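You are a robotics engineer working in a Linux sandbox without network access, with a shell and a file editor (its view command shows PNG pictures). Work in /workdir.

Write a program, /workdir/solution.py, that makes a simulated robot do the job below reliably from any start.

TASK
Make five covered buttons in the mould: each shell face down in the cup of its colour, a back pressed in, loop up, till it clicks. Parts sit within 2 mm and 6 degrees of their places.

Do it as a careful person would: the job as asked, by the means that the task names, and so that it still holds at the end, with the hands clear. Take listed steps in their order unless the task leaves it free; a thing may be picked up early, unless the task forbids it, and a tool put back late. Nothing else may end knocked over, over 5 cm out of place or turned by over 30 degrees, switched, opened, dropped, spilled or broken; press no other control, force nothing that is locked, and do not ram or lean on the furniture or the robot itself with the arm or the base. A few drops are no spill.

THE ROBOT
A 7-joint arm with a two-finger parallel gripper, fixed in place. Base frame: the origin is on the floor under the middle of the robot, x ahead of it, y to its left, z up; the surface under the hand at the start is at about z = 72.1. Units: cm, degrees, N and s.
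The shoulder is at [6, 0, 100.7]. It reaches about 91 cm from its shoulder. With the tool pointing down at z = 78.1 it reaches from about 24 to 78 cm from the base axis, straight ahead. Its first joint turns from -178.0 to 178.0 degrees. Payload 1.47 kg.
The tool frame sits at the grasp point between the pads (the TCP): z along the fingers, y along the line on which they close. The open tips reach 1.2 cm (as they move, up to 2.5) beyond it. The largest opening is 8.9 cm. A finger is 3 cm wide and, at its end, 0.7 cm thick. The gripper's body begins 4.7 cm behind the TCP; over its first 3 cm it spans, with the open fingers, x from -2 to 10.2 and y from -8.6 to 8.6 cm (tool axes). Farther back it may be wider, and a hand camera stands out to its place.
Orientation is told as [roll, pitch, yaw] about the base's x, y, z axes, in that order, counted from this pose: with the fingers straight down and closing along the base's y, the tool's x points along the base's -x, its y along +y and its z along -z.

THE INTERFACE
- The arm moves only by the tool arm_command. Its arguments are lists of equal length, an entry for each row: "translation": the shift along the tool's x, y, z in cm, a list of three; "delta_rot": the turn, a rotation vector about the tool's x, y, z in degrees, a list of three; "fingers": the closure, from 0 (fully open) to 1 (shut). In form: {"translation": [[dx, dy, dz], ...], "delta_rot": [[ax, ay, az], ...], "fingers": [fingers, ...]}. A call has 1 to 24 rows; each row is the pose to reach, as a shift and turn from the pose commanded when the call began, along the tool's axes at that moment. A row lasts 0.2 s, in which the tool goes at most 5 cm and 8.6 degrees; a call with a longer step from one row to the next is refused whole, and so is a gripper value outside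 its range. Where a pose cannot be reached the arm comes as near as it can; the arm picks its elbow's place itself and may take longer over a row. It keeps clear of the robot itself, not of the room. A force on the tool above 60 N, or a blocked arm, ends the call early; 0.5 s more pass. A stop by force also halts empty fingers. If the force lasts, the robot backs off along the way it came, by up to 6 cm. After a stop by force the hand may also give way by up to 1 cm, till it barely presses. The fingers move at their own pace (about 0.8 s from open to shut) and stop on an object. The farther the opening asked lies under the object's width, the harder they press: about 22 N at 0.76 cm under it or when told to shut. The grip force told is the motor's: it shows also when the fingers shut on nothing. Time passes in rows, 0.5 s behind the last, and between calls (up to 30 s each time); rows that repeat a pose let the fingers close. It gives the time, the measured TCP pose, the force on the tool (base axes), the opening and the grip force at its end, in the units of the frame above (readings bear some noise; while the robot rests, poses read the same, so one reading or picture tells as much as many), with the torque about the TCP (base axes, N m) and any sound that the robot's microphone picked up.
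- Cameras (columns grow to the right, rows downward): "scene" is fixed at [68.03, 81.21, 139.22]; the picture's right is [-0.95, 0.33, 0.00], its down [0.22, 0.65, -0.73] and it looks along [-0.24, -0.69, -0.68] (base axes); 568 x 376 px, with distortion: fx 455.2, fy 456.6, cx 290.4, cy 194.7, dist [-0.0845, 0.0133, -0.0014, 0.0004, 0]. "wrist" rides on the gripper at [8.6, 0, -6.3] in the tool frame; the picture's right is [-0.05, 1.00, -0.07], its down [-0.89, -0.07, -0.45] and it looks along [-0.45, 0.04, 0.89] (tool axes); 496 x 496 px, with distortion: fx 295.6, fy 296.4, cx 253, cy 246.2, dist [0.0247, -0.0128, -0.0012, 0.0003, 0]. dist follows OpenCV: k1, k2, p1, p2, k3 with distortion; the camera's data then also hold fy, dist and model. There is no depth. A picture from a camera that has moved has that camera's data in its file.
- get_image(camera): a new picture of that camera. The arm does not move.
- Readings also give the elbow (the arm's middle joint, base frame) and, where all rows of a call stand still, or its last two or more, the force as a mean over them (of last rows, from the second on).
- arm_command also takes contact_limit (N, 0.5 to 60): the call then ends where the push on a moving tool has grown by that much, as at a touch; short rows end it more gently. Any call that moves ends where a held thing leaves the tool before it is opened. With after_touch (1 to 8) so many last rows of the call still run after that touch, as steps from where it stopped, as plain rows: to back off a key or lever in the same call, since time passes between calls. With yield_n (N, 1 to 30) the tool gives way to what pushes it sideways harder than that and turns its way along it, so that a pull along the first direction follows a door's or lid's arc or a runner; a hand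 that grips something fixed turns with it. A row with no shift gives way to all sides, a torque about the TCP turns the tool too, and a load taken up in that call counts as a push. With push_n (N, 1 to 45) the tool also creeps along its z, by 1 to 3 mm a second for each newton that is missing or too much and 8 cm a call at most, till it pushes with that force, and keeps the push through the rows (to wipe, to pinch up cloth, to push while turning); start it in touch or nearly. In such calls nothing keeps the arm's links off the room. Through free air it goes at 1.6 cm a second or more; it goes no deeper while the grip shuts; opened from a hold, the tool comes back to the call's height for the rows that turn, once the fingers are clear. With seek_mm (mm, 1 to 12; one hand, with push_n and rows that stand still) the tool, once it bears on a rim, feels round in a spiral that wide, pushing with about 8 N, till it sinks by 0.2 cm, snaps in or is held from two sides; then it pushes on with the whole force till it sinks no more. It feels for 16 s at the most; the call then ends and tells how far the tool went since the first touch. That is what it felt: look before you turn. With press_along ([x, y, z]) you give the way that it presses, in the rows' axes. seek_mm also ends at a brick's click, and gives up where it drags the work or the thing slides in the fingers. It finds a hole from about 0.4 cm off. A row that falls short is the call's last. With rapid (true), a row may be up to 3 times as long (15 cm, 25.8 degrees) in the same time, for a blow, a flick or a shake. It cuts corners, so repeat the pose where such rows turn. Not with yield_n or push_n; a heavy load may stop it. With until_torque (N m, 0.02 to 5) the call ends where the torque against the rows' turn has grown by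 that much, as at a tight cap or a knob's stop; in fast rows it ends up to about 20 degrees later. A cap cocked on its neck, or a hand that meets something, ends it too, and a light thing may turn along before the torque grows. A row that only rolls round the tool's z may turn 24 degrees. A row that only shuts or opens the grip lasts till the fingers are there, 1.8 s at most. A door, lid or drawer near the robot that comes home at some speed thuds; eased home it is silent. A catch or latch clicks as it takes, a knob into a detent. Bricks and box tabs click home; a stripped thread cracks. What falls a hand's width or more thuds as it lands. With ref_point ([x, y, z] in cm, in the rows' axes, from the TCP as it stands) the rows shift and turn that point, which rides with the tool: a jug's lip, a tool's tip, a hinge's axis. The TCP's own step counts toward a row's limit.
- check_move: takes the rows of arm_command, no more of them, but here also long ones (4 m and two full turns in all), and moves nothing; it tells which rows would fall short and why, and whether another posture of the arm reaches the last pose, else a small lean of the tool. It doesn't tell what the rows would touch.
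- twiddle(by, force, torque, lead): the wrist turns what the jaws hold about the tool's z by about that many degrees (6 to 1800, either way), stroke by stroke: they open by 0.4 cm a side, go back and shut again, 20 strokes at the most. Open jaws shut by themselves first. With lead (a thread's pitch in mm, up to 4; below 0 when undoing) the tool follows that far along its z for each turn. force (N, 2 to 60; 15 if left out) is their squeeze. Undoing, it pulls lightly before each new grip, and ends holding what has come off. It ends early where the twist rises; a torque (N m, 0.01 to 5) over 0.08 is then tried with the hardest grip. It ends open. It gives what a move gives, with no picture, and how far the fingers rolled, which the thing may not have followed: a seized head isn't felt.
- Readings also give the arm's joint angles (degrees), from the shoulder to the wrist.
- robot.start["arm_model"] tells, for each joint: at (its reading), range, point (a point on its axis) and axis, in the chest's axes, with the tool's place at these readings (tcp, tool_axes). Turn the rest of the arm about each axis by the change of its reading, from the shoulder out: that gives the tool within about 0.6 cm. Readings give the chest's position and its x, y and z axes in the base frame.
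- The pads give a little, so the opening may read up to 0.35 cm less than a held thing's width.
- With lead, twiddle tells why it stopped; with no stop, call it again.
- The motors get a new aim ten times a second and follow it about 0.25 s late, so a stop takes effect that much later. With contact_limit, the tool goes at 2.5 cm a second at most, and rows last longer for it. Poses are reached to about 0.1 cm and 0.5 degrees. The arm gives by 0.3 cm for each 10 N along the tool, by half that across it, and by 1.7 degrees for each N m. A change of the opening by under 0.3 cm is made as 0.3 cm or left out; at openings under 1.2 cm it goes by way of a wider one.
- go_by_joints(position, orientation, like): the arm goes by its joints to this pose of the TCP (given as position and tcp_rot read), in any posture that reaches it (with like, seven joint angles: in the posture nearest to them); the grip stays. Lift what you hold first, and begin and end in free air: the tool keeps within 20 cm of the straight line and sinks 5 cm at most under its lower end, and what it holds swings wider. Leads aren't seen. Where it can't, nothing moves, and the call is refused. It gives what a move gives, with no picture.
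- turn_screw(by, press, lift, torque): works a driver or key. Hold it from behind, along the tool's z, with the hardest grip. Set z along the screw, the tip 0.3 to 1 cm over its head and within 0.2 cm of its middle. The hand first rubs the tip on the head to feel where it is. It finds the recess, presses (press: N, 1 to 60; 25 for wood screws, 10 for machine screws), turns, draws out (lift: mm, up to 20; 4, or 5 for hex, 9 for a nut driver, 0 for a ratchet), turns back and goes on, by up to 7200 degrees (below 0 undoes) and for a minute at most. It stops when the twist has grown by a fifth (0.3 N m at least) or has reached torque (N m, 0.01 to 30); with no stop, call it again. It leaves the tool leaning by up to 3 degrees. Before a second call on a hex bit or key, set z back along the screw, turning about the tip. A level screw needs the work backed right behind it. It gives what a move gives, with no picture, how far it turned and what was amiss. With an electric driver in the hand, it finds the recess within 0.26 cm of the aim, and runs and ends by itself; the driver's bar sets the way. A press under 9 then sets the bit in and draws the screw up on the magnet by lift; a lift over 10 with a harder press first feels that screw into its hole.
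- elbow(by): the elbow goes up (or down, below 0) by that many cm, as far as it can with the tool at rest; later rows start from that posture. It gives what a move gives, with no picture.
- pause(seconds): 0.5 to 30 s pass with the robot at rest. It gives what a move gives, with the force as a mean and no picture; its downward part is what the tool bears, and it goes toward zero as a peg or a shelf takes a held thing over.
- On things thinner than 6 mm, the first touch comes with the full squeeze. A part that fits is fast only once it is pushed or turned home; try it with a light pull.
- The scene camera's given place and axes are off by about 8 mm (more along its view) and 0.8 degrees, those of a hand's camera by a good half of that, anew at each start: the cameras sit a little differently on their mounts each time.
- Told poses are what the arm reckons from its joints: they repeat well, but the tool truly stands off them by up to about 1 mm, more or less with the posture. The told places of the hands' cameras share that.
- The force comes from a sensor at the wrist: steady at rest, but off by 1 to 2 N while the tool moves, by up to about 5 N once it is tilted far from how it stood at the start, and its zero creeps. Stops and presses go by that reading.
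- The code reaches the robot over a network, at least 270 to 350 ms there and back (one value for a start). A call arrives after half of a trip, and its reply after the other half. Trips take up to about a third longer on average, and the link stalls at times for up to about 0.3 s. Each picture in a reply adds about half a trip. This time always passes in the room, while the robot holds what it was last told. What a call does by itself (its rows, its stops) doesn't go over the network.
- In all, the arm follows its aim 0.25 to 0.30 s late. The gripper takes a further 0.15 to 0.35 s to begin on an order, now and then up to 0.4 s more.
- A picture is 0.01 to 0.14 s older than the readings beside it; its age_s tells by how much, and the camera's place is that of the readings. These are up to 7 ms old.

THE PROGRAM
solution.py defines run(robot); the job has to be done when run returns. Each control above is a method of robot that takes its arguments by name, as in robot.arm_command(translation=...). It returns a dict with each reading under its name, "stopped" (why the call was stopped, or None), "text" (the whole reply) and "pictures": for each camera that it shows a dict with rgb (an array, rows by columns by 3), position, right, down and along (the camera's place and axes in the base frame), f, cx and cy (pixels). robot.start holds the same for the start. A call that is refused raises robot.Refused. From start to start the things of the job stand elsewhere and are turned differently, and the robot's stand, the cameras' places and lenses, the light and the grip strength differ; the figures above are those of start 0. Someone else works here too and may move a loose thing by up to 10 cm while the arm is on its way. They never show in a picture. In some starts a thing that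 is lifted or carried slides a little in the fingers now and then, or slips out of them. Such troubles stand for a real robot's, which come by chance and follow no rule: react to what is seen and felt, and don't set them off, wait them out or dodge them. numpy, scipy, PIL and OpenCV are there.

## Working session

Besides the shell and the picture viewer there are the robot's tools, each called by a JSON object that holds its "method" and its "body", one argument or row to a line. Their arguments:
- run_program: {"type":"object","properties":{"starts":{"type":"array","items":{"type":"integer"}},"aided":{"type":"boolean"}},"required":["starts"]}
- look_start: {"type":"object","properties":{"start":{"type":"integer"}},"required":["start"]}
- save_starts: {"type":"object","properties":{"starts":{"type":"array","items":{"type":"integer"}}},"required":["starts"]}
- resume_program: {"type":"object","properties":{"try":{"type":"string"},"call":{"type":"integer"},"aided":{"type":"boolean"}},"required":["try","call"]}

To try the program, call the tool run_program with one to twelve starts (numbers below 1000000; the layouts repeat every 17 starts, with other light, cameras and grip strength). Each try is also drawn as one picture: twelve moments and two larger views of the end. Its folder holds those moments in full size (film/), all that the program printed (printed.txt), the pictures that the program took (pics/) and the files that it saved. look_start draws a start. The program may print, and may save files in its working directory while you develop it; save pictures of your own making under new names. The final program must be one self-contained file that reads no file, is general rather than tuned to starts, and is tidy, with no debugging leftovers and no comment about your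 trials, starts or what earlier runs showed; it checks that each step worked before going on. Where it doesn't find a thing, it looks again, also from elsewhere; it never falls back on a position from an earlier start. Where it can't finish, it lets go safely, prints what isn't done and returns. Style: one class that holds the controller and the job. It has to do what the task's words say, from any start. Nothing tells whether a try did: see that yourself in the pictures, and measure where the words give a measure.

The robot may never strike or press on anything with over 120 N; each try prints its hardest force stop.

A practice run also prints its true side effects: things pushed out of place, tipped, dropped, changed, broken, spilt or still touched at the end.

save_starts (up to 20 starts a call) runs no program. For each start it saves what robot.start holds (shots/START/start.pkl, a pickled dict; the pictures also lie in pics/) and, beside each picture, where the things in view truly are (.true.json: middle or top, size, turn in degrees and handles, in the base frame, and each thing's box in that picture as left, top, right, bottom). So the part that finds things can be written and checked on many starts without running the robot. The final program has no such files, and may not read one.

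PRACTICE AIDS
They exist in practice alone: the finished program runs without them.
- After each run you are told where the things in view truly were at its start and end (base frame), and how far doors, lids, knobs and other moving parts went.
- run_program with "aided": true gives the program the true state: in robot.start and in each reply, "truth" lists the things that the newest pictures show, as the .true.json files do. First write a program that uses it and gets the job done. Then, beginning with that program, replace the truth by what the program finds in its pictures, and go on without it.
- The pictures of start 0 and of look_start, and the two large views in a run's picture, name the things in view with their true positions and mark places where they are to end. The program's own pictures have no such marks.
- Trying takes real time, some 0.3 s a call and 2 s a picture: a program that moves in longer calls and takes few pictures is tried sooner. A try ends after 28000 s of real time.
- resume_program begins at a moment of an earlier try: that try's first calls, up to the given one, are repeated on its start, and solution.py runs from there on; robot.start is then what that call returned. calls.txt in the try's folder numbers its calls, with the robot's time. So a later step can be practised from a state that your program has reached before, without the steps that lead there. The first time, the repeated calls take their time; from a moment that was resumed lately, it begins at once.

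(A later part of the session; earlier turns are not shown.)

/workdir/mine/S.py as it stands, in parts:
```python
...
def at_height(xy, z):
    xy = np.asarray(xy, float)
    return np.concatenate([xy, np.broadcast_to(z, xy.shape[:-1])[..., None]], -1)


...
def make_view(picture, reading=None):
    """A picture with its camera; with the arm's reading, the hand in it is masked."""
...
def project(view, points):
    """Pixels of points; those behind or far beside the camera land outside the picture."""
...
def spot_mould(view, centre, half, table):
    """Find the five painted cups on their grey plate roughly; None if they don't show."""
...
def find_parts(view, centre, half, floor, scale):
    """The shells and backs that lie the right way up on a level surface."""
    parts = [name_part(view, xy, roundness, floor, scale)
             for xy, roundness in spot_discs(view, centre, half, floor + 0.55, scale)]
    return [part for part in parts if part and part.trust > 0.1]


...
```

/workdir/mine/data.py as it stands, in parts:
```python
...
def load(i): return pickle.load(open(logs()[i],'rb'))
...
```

View /workdir/runs/029_start116/film.png

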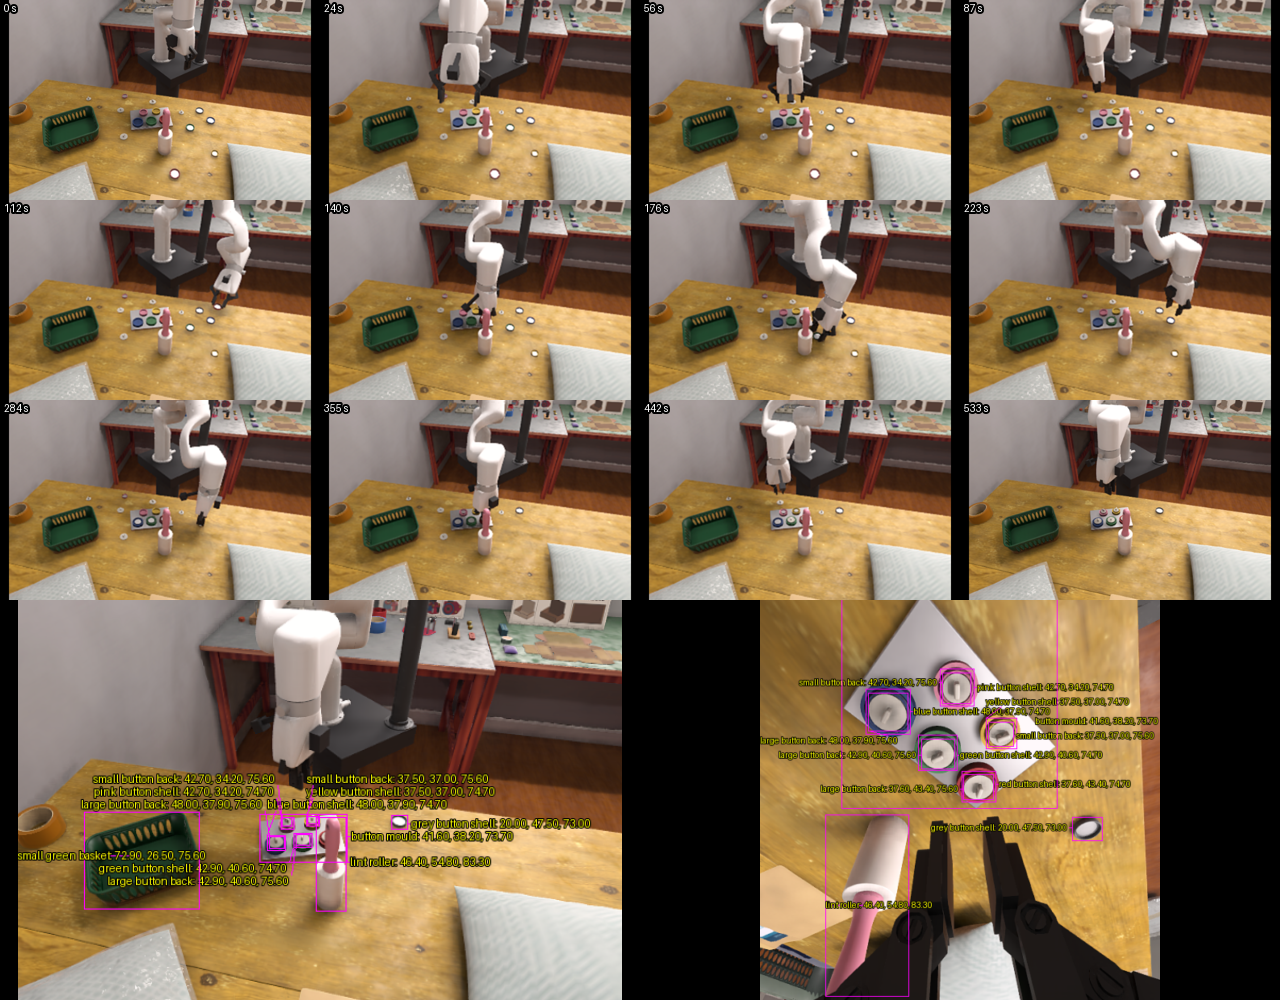

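```bash
cd /workdir && cat > mine/ends.py <<'E'
import json,cv2,numpy as np,sys,glob
sys.path.insert(0,'mine')
import S
out=[]
for run in sorted(glob.glob(f'runs/{sys.argv[1]}_*')):
    f=sorted(glob.glob(run+'/pics/*_wrist.json'))[-1]
    j=json.load(open(f)); j['rgb']=cv2.imread(f[:-4]+'png')[:,:,::-1]
    v=S.make_view(j); m=S.spot_mould(v,v.place,30,72.1); P=S.at_height(m.layout[:2],74.5)
    p=S.project(v,P); r=int(10.5*v.focal[0]/np.linalg.norm(v.place-P))
    im=cv2.getRectSubPix(v.rgb[:,:,::-1].astype(np.uint8),(2*r,2*r),tuple(map(float,p))); im=cv2.resize(im,(380,380),interpolation=cv2.INTER_CUBIC); cv2.putText(im,run[-3:],(3,14),0,.5,(0,255,255),1); out.append(im)
while len(out)%4: out.append(out[0]*0)
cv2.imwrite('mine/s.png',np.vstack([np.hstack(out[i:i+4]) for i in range(0,len(out),4)]))
E
python3 mine/ends.py 029
```

```text
Traceback (most recent call last):
  File "/workdir/mine/ends.py", line 8, in <module>
    v=S.make_view(j); m=S.spot_mould(v,v.place,30,72.1); P=S.at_height(m.layout[:2],74.5)
                                                                       ^^^^^^^^
AttributeError: 'NoneType' object has no attribute 'layout'
```

View /workdir/mine/s.png

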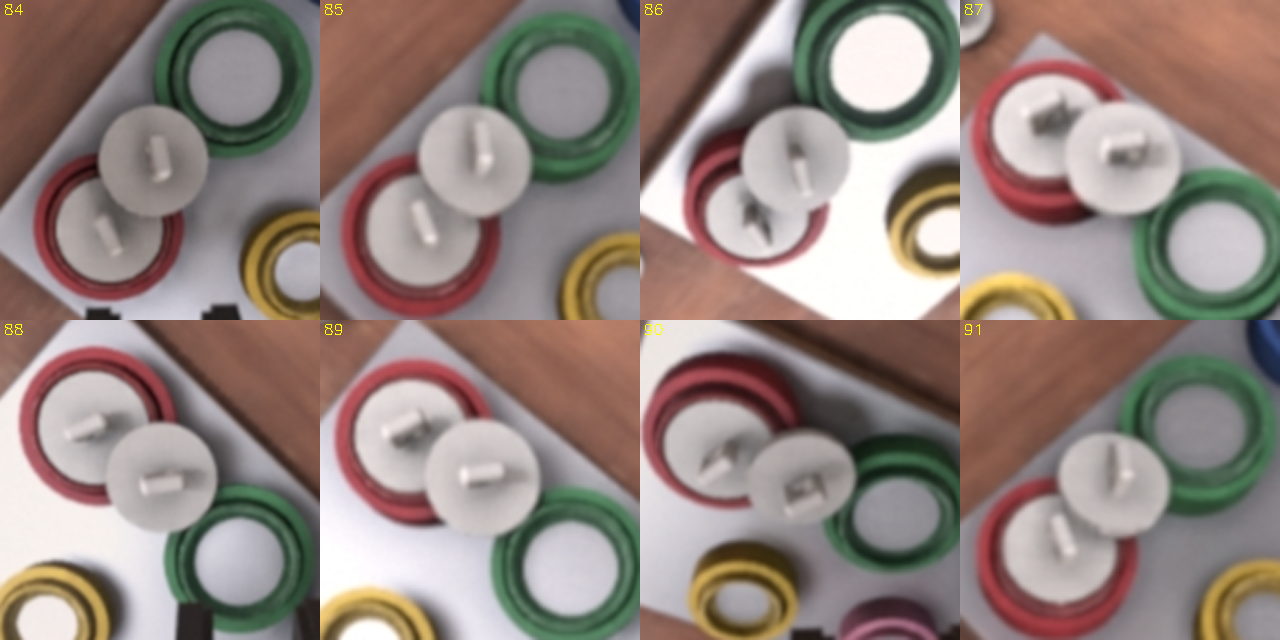

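```bash
cd /workdir && cat > mine/ends.py <<'E'
import json,cv2,numpy as np,sys,glob
sys.path.insert(0,'mine')
import S
out=[]
for run,xyz in zip(sorted(glob.glob(f'runs/{sys.argv[1]}_*')),sys.argv[2:]):
    f=sorted(glob.glob(run+'/pics/*_wrist.json'))[-1]
    j=json.load(open(f)); j['rgb']=cv2.imread(f[:-4]+'png')[:,:,::-1]
    v=S.make_view(j); P=np.array([float(x) for x in xyz.split(',')]); m=S.spot_mould(v,P,24,P[2]-1.22); print(run,f[-14:],m and (np.round(m.layout,2),round(m.cost,2),m.colours)); P[2]+=1.3
    p=S.project(v,P); r=int(10.5*v.focal[0]/np.linalg.norm(v.place-P))
    im=cv2.getRectSubPix(v.rgb[:,:,::-1].astype(np.uint8),(2*r,2*r),tuple(map(float,p))); im=cv2.resize(im,(380,380),interpolation=cv2.INTER_CUBIC); cv2.putText(im,run[-3:],(3,14),0,.5,(0,255,255),1); out.append(im)
while len(out)%4: out.append(out[0]*0)
cv2.imwrite('mine/s.png',np.vstack([np.hstack(out[i:i+4]) for i in range(0,len(out),4)]))
E
python3 mine/ends.py 029 46.2,30,72.5 56.5,23.7,72.7 43.5,40.3,73.5 50.8,27.7,72.4 41.6,38.2,73.7 50.1,30.9,73.1 45.5,45.8,74 59.8,20.6,73.3 50.9,28.9,73.3 44.1,47.5,73.6 46.5,45.3,73.2 49.6,31.9,72.2
```

```text
runs/029_start112 258_wrist.json (array([ 46.33,  29.35, 334.8 ,   0.98]), np.float64(0.39), ('red', 'green', 'blue', 'yellow', 'pink'))
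runs/029_start113 277_wrist.json (array([ 56.14,  23.79, 294.8 ,   0.98]), np.float64(0.29), ('red', 'green', 'blue', 'yellow', 'pink'))
runs/029_start114 289_wrist.json (array([ 43.3 ,  40.85, 331.  ,   0.97]), np.float64(0.23), ('red', 'green', 'blue', 'yellow', 'pink'))
runs/029_start115 299_wrist.json (array([ 51.67,  27.67, 313.6 ,   0.92]), np.float64(0.46), ('red', 'green', 'blue', 'yellow', 'pink'))
runs/029_start116 302_wrist.json (array([ 41.32,  38.02, 327.8 ,   0.98]), np.float64(0.4), ('red', 'green', 'blue', 'yellow', 'pink'))
runs/029_start117 258_wrist.json (array([ 50.04,  30.86, 329.  ,   0.98]), np.float64(0.44), ('red', 'green', 'blue', 'yellow', 'pink'))
runs/029_start118 285_wrist.json (array([ 45.71,  46.09, 322.6 ,   1.04]), np.float64(0.32), ('red', 'green', 'blue', 'yellow', 'pink'))
runs/029_start119 268_wrist.json (array([ 59.26,  20.33, 311.6 ,   0.99]), np.float64(0.31), ('red', 'green', 'blue', 'yellow', 'pink'))
runs/029_start120 320_wrist.json None
runs/029_start121 275_wrist.json (array([ 43.6 ,  47.32, 332.6 ,   0.95]), np.float64(0.19), ('red', 'green', 'blue', 'yellow', 'pink'))
runs/029_start122 309_wrist.json (array([ 46.73,  44.67, 357.6 ,   0.9 ]), np.float64(0.49), ('red', 'green', 'blue', 'yellow', 'pink'))
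runs/029_start123 258_wrist.json (array([ 49.13,  31.5 , 337.4 ,   0.98]), np.float64(0.18), ('red', 'green', 'blue', 'yellow', 'pink'))
```

View /workdir/mine/s.png

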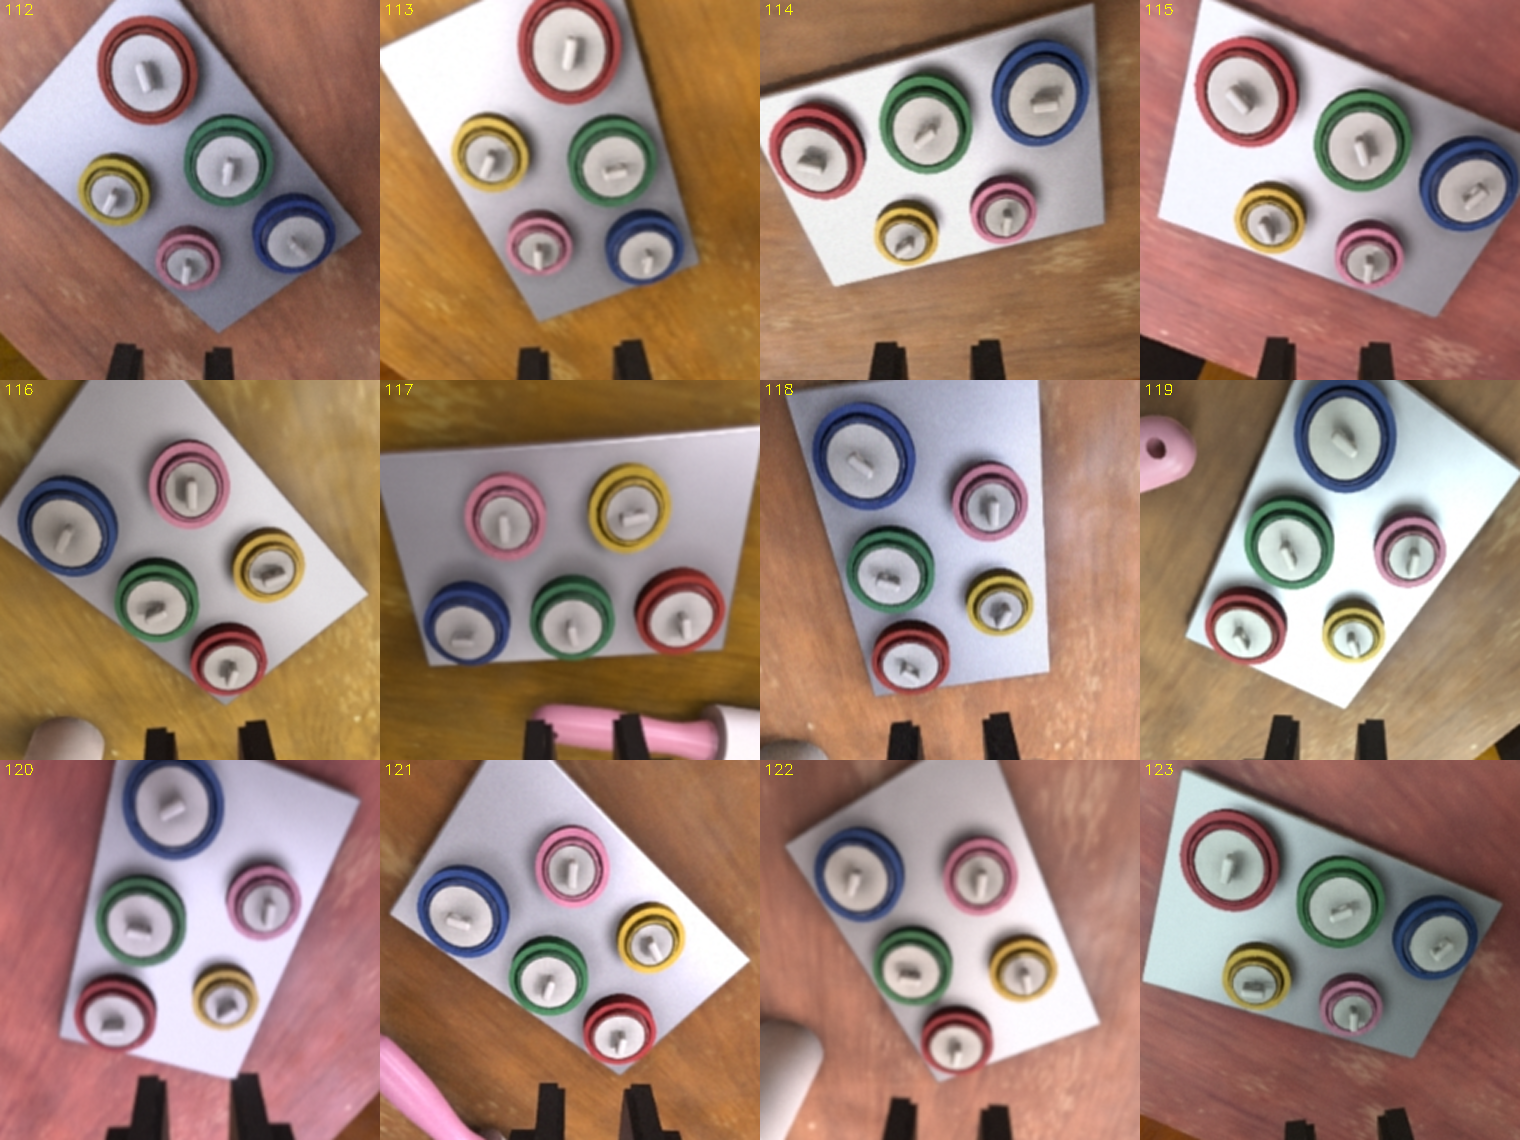

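```bash
cd /workdir && cat > mine/sheet.py <<'E'
import cv2,numpy as np,sys,glob
F=sorted(glob.glob(f'runs/{sys.argv[1]}/pics/*_wrist.png'))[int(sys.argv[2]):int(sys.argv[3])]; out=[]
for f in F:
    im=cv2.imread(f)[60:380,90:410]; im=cv2.resize(im,(240,240),interpolation=cv2.INTER_AREA); cv2.putText(im,f[-13:-10],(3,14),0,.5,(0,255,255),1); out.append(im)
while len(out)%6: out.append(out[0]*0)
cv2.imwrite('mine/s.png',np.vstack([np.hstack(out[i:i+6]) for i in range(0,len(out),6)]))
E
python3 mine/sheet.py 029_start116 17 60; ls runs/029_start116/pics/*_wrist.png | wc -l
```

```text
55
```

View /workdir/mine/s.png

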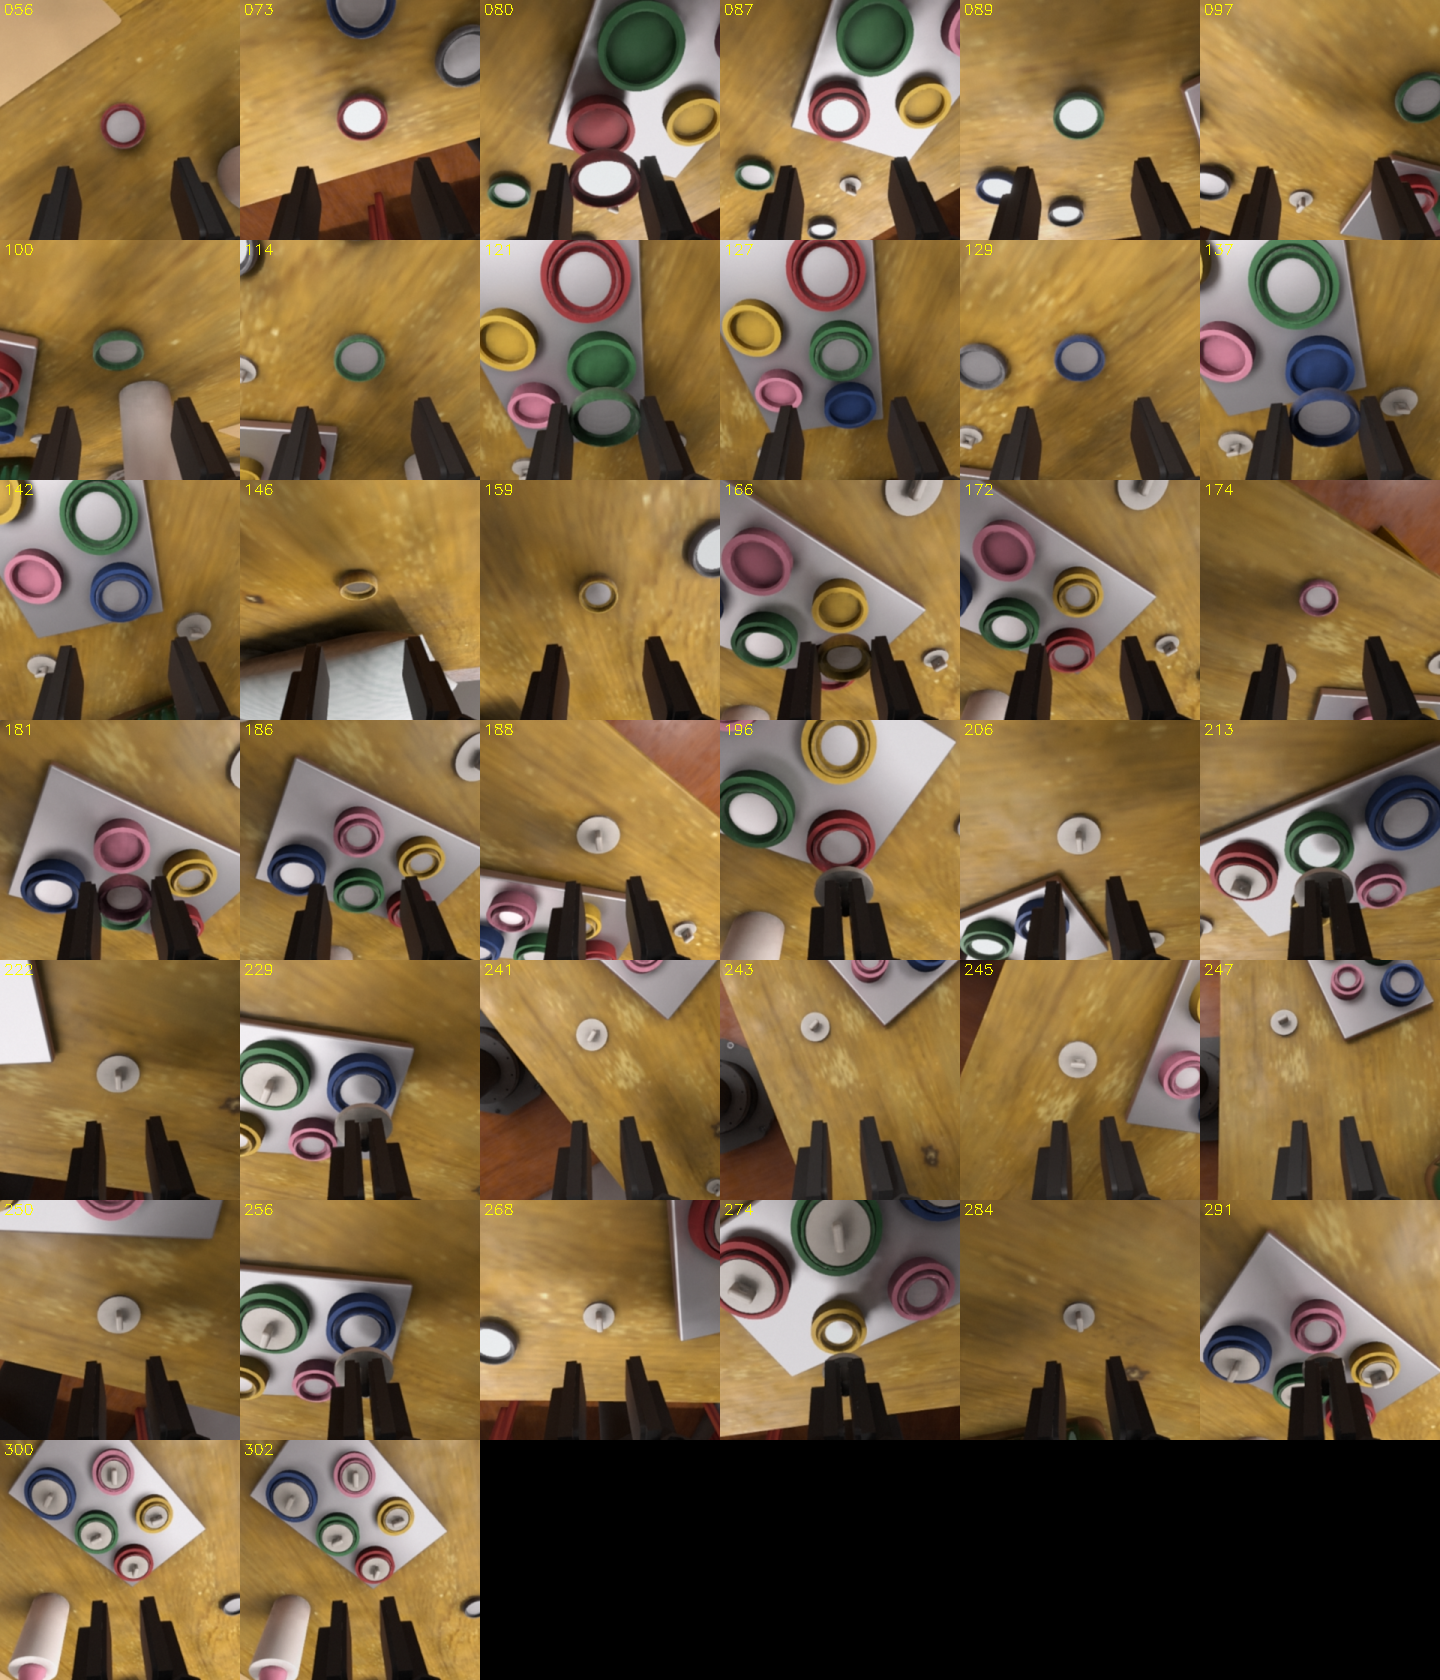

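```bash
cd /workdir && sed -i 's/(240,240)/(160,160)/; s/%6/%9/; s/i+6/i+9/; s/len(out),6/len(out),9/' mine/sheet.py && python3 mine/sheet.py 029_start122 17 62 && cp mine/s.png mine/s1.png && python3 mine/sheet.py 029_start113 17 62 && python3 -c "
import cv2,numpy as np
cv2.imwrite('mine/s.png',np.vstack([cv2.imread('mine/s1.png'),cv2.imread('mine/s.png')]))"
```

```text
(no output)
```

View /workdir/mine/s.png

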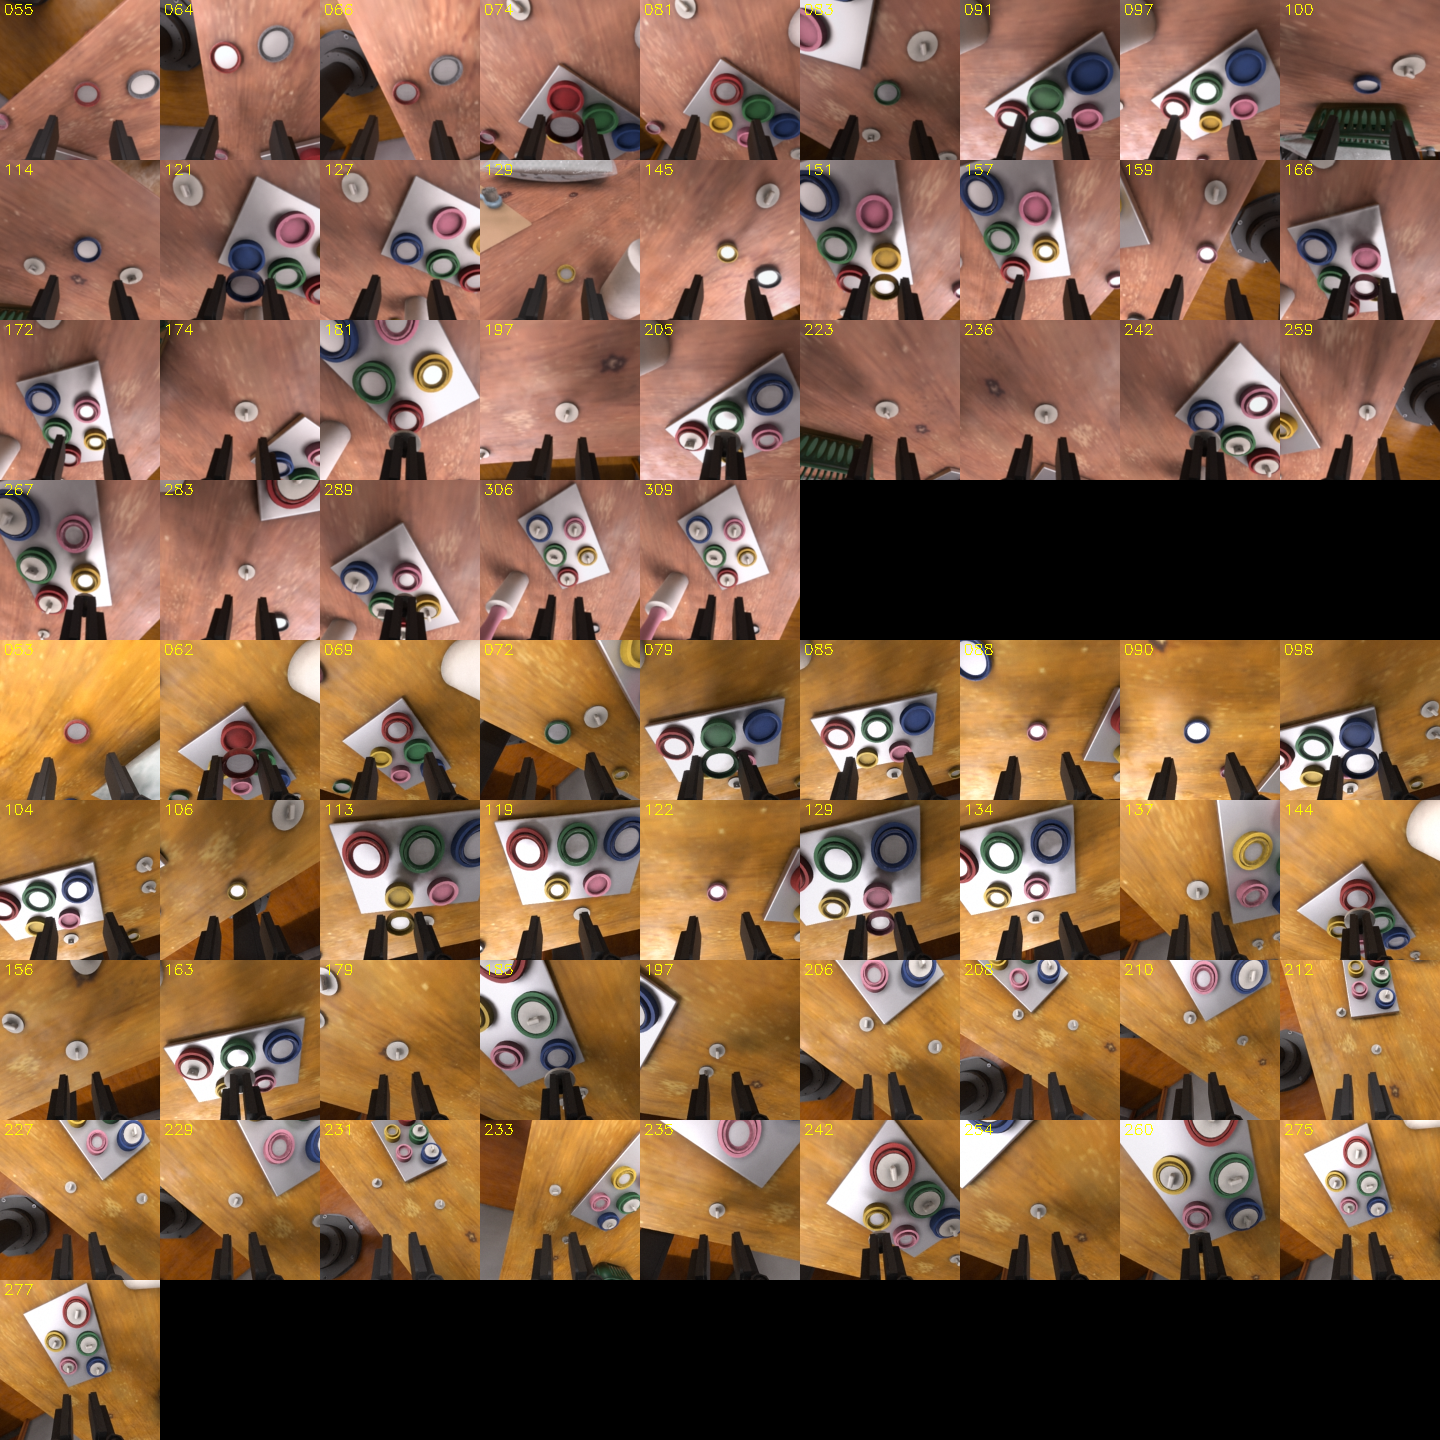

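```bash
cd /workdir && cat > mine/where.py <<'E'
import json,cv2,numpy as np,sys
sys.path.insert(0,'mine')
import S
run=sys.argv[1]; P=np.array([float(x) for x in sys.argv[2].split(',')])
for n in sys.argv[3:]:
    j=json.load(open(f'runs/{run}/pics/{n}_wrist.json')); j['rgb']=cv2.imread(f'runs/{run}/pics/{n}_wrist.png')[:,:,::-1]
    print(n,[(p.kind,p.colour or p.size,np.round(p.foot[:2],1).tolist()) for p in S.find_parts(S.make_view(j),P,12,P[2],P[3]) if p.trust>.3])
E
python3 mine/where.py 029_start122 24.7,44.9,72.05,0.95 055 064 066; python3 mine/where.py 029_start116 30.8,52.6,72.45,0.98 089 097 100; cmp solution.py mine/final_v2.py && echo same
```

```text
055 [('shell', 'red', [24.5, 45.0]), ('shell', 'grey', [21.0, 50.8])]
064 [('shell', 'red', [19.5, 45.6]), ('back', 'small', [31.6, 54.1]), ('shell', 'grey', [21.1, 50.8])]
066 [('shell', 'red', [19.5, 45.6])]
089 [('shell', 'green', [30.6, 52.5]), ('shell', 'grey', [20.0, 55.1]), ('shell', 'grey', [19.4, 47.3])]
097 [('shell', 'blue', [20.3, 54.9]), ('shell', 'green', [38.5, 52.6]), ('back', 'small', [27.3, 42.9]), ('shell', 'grey', [19.7, 47.3])]
100 [('shell', 'green', [38.5, 52.9])]
same
```

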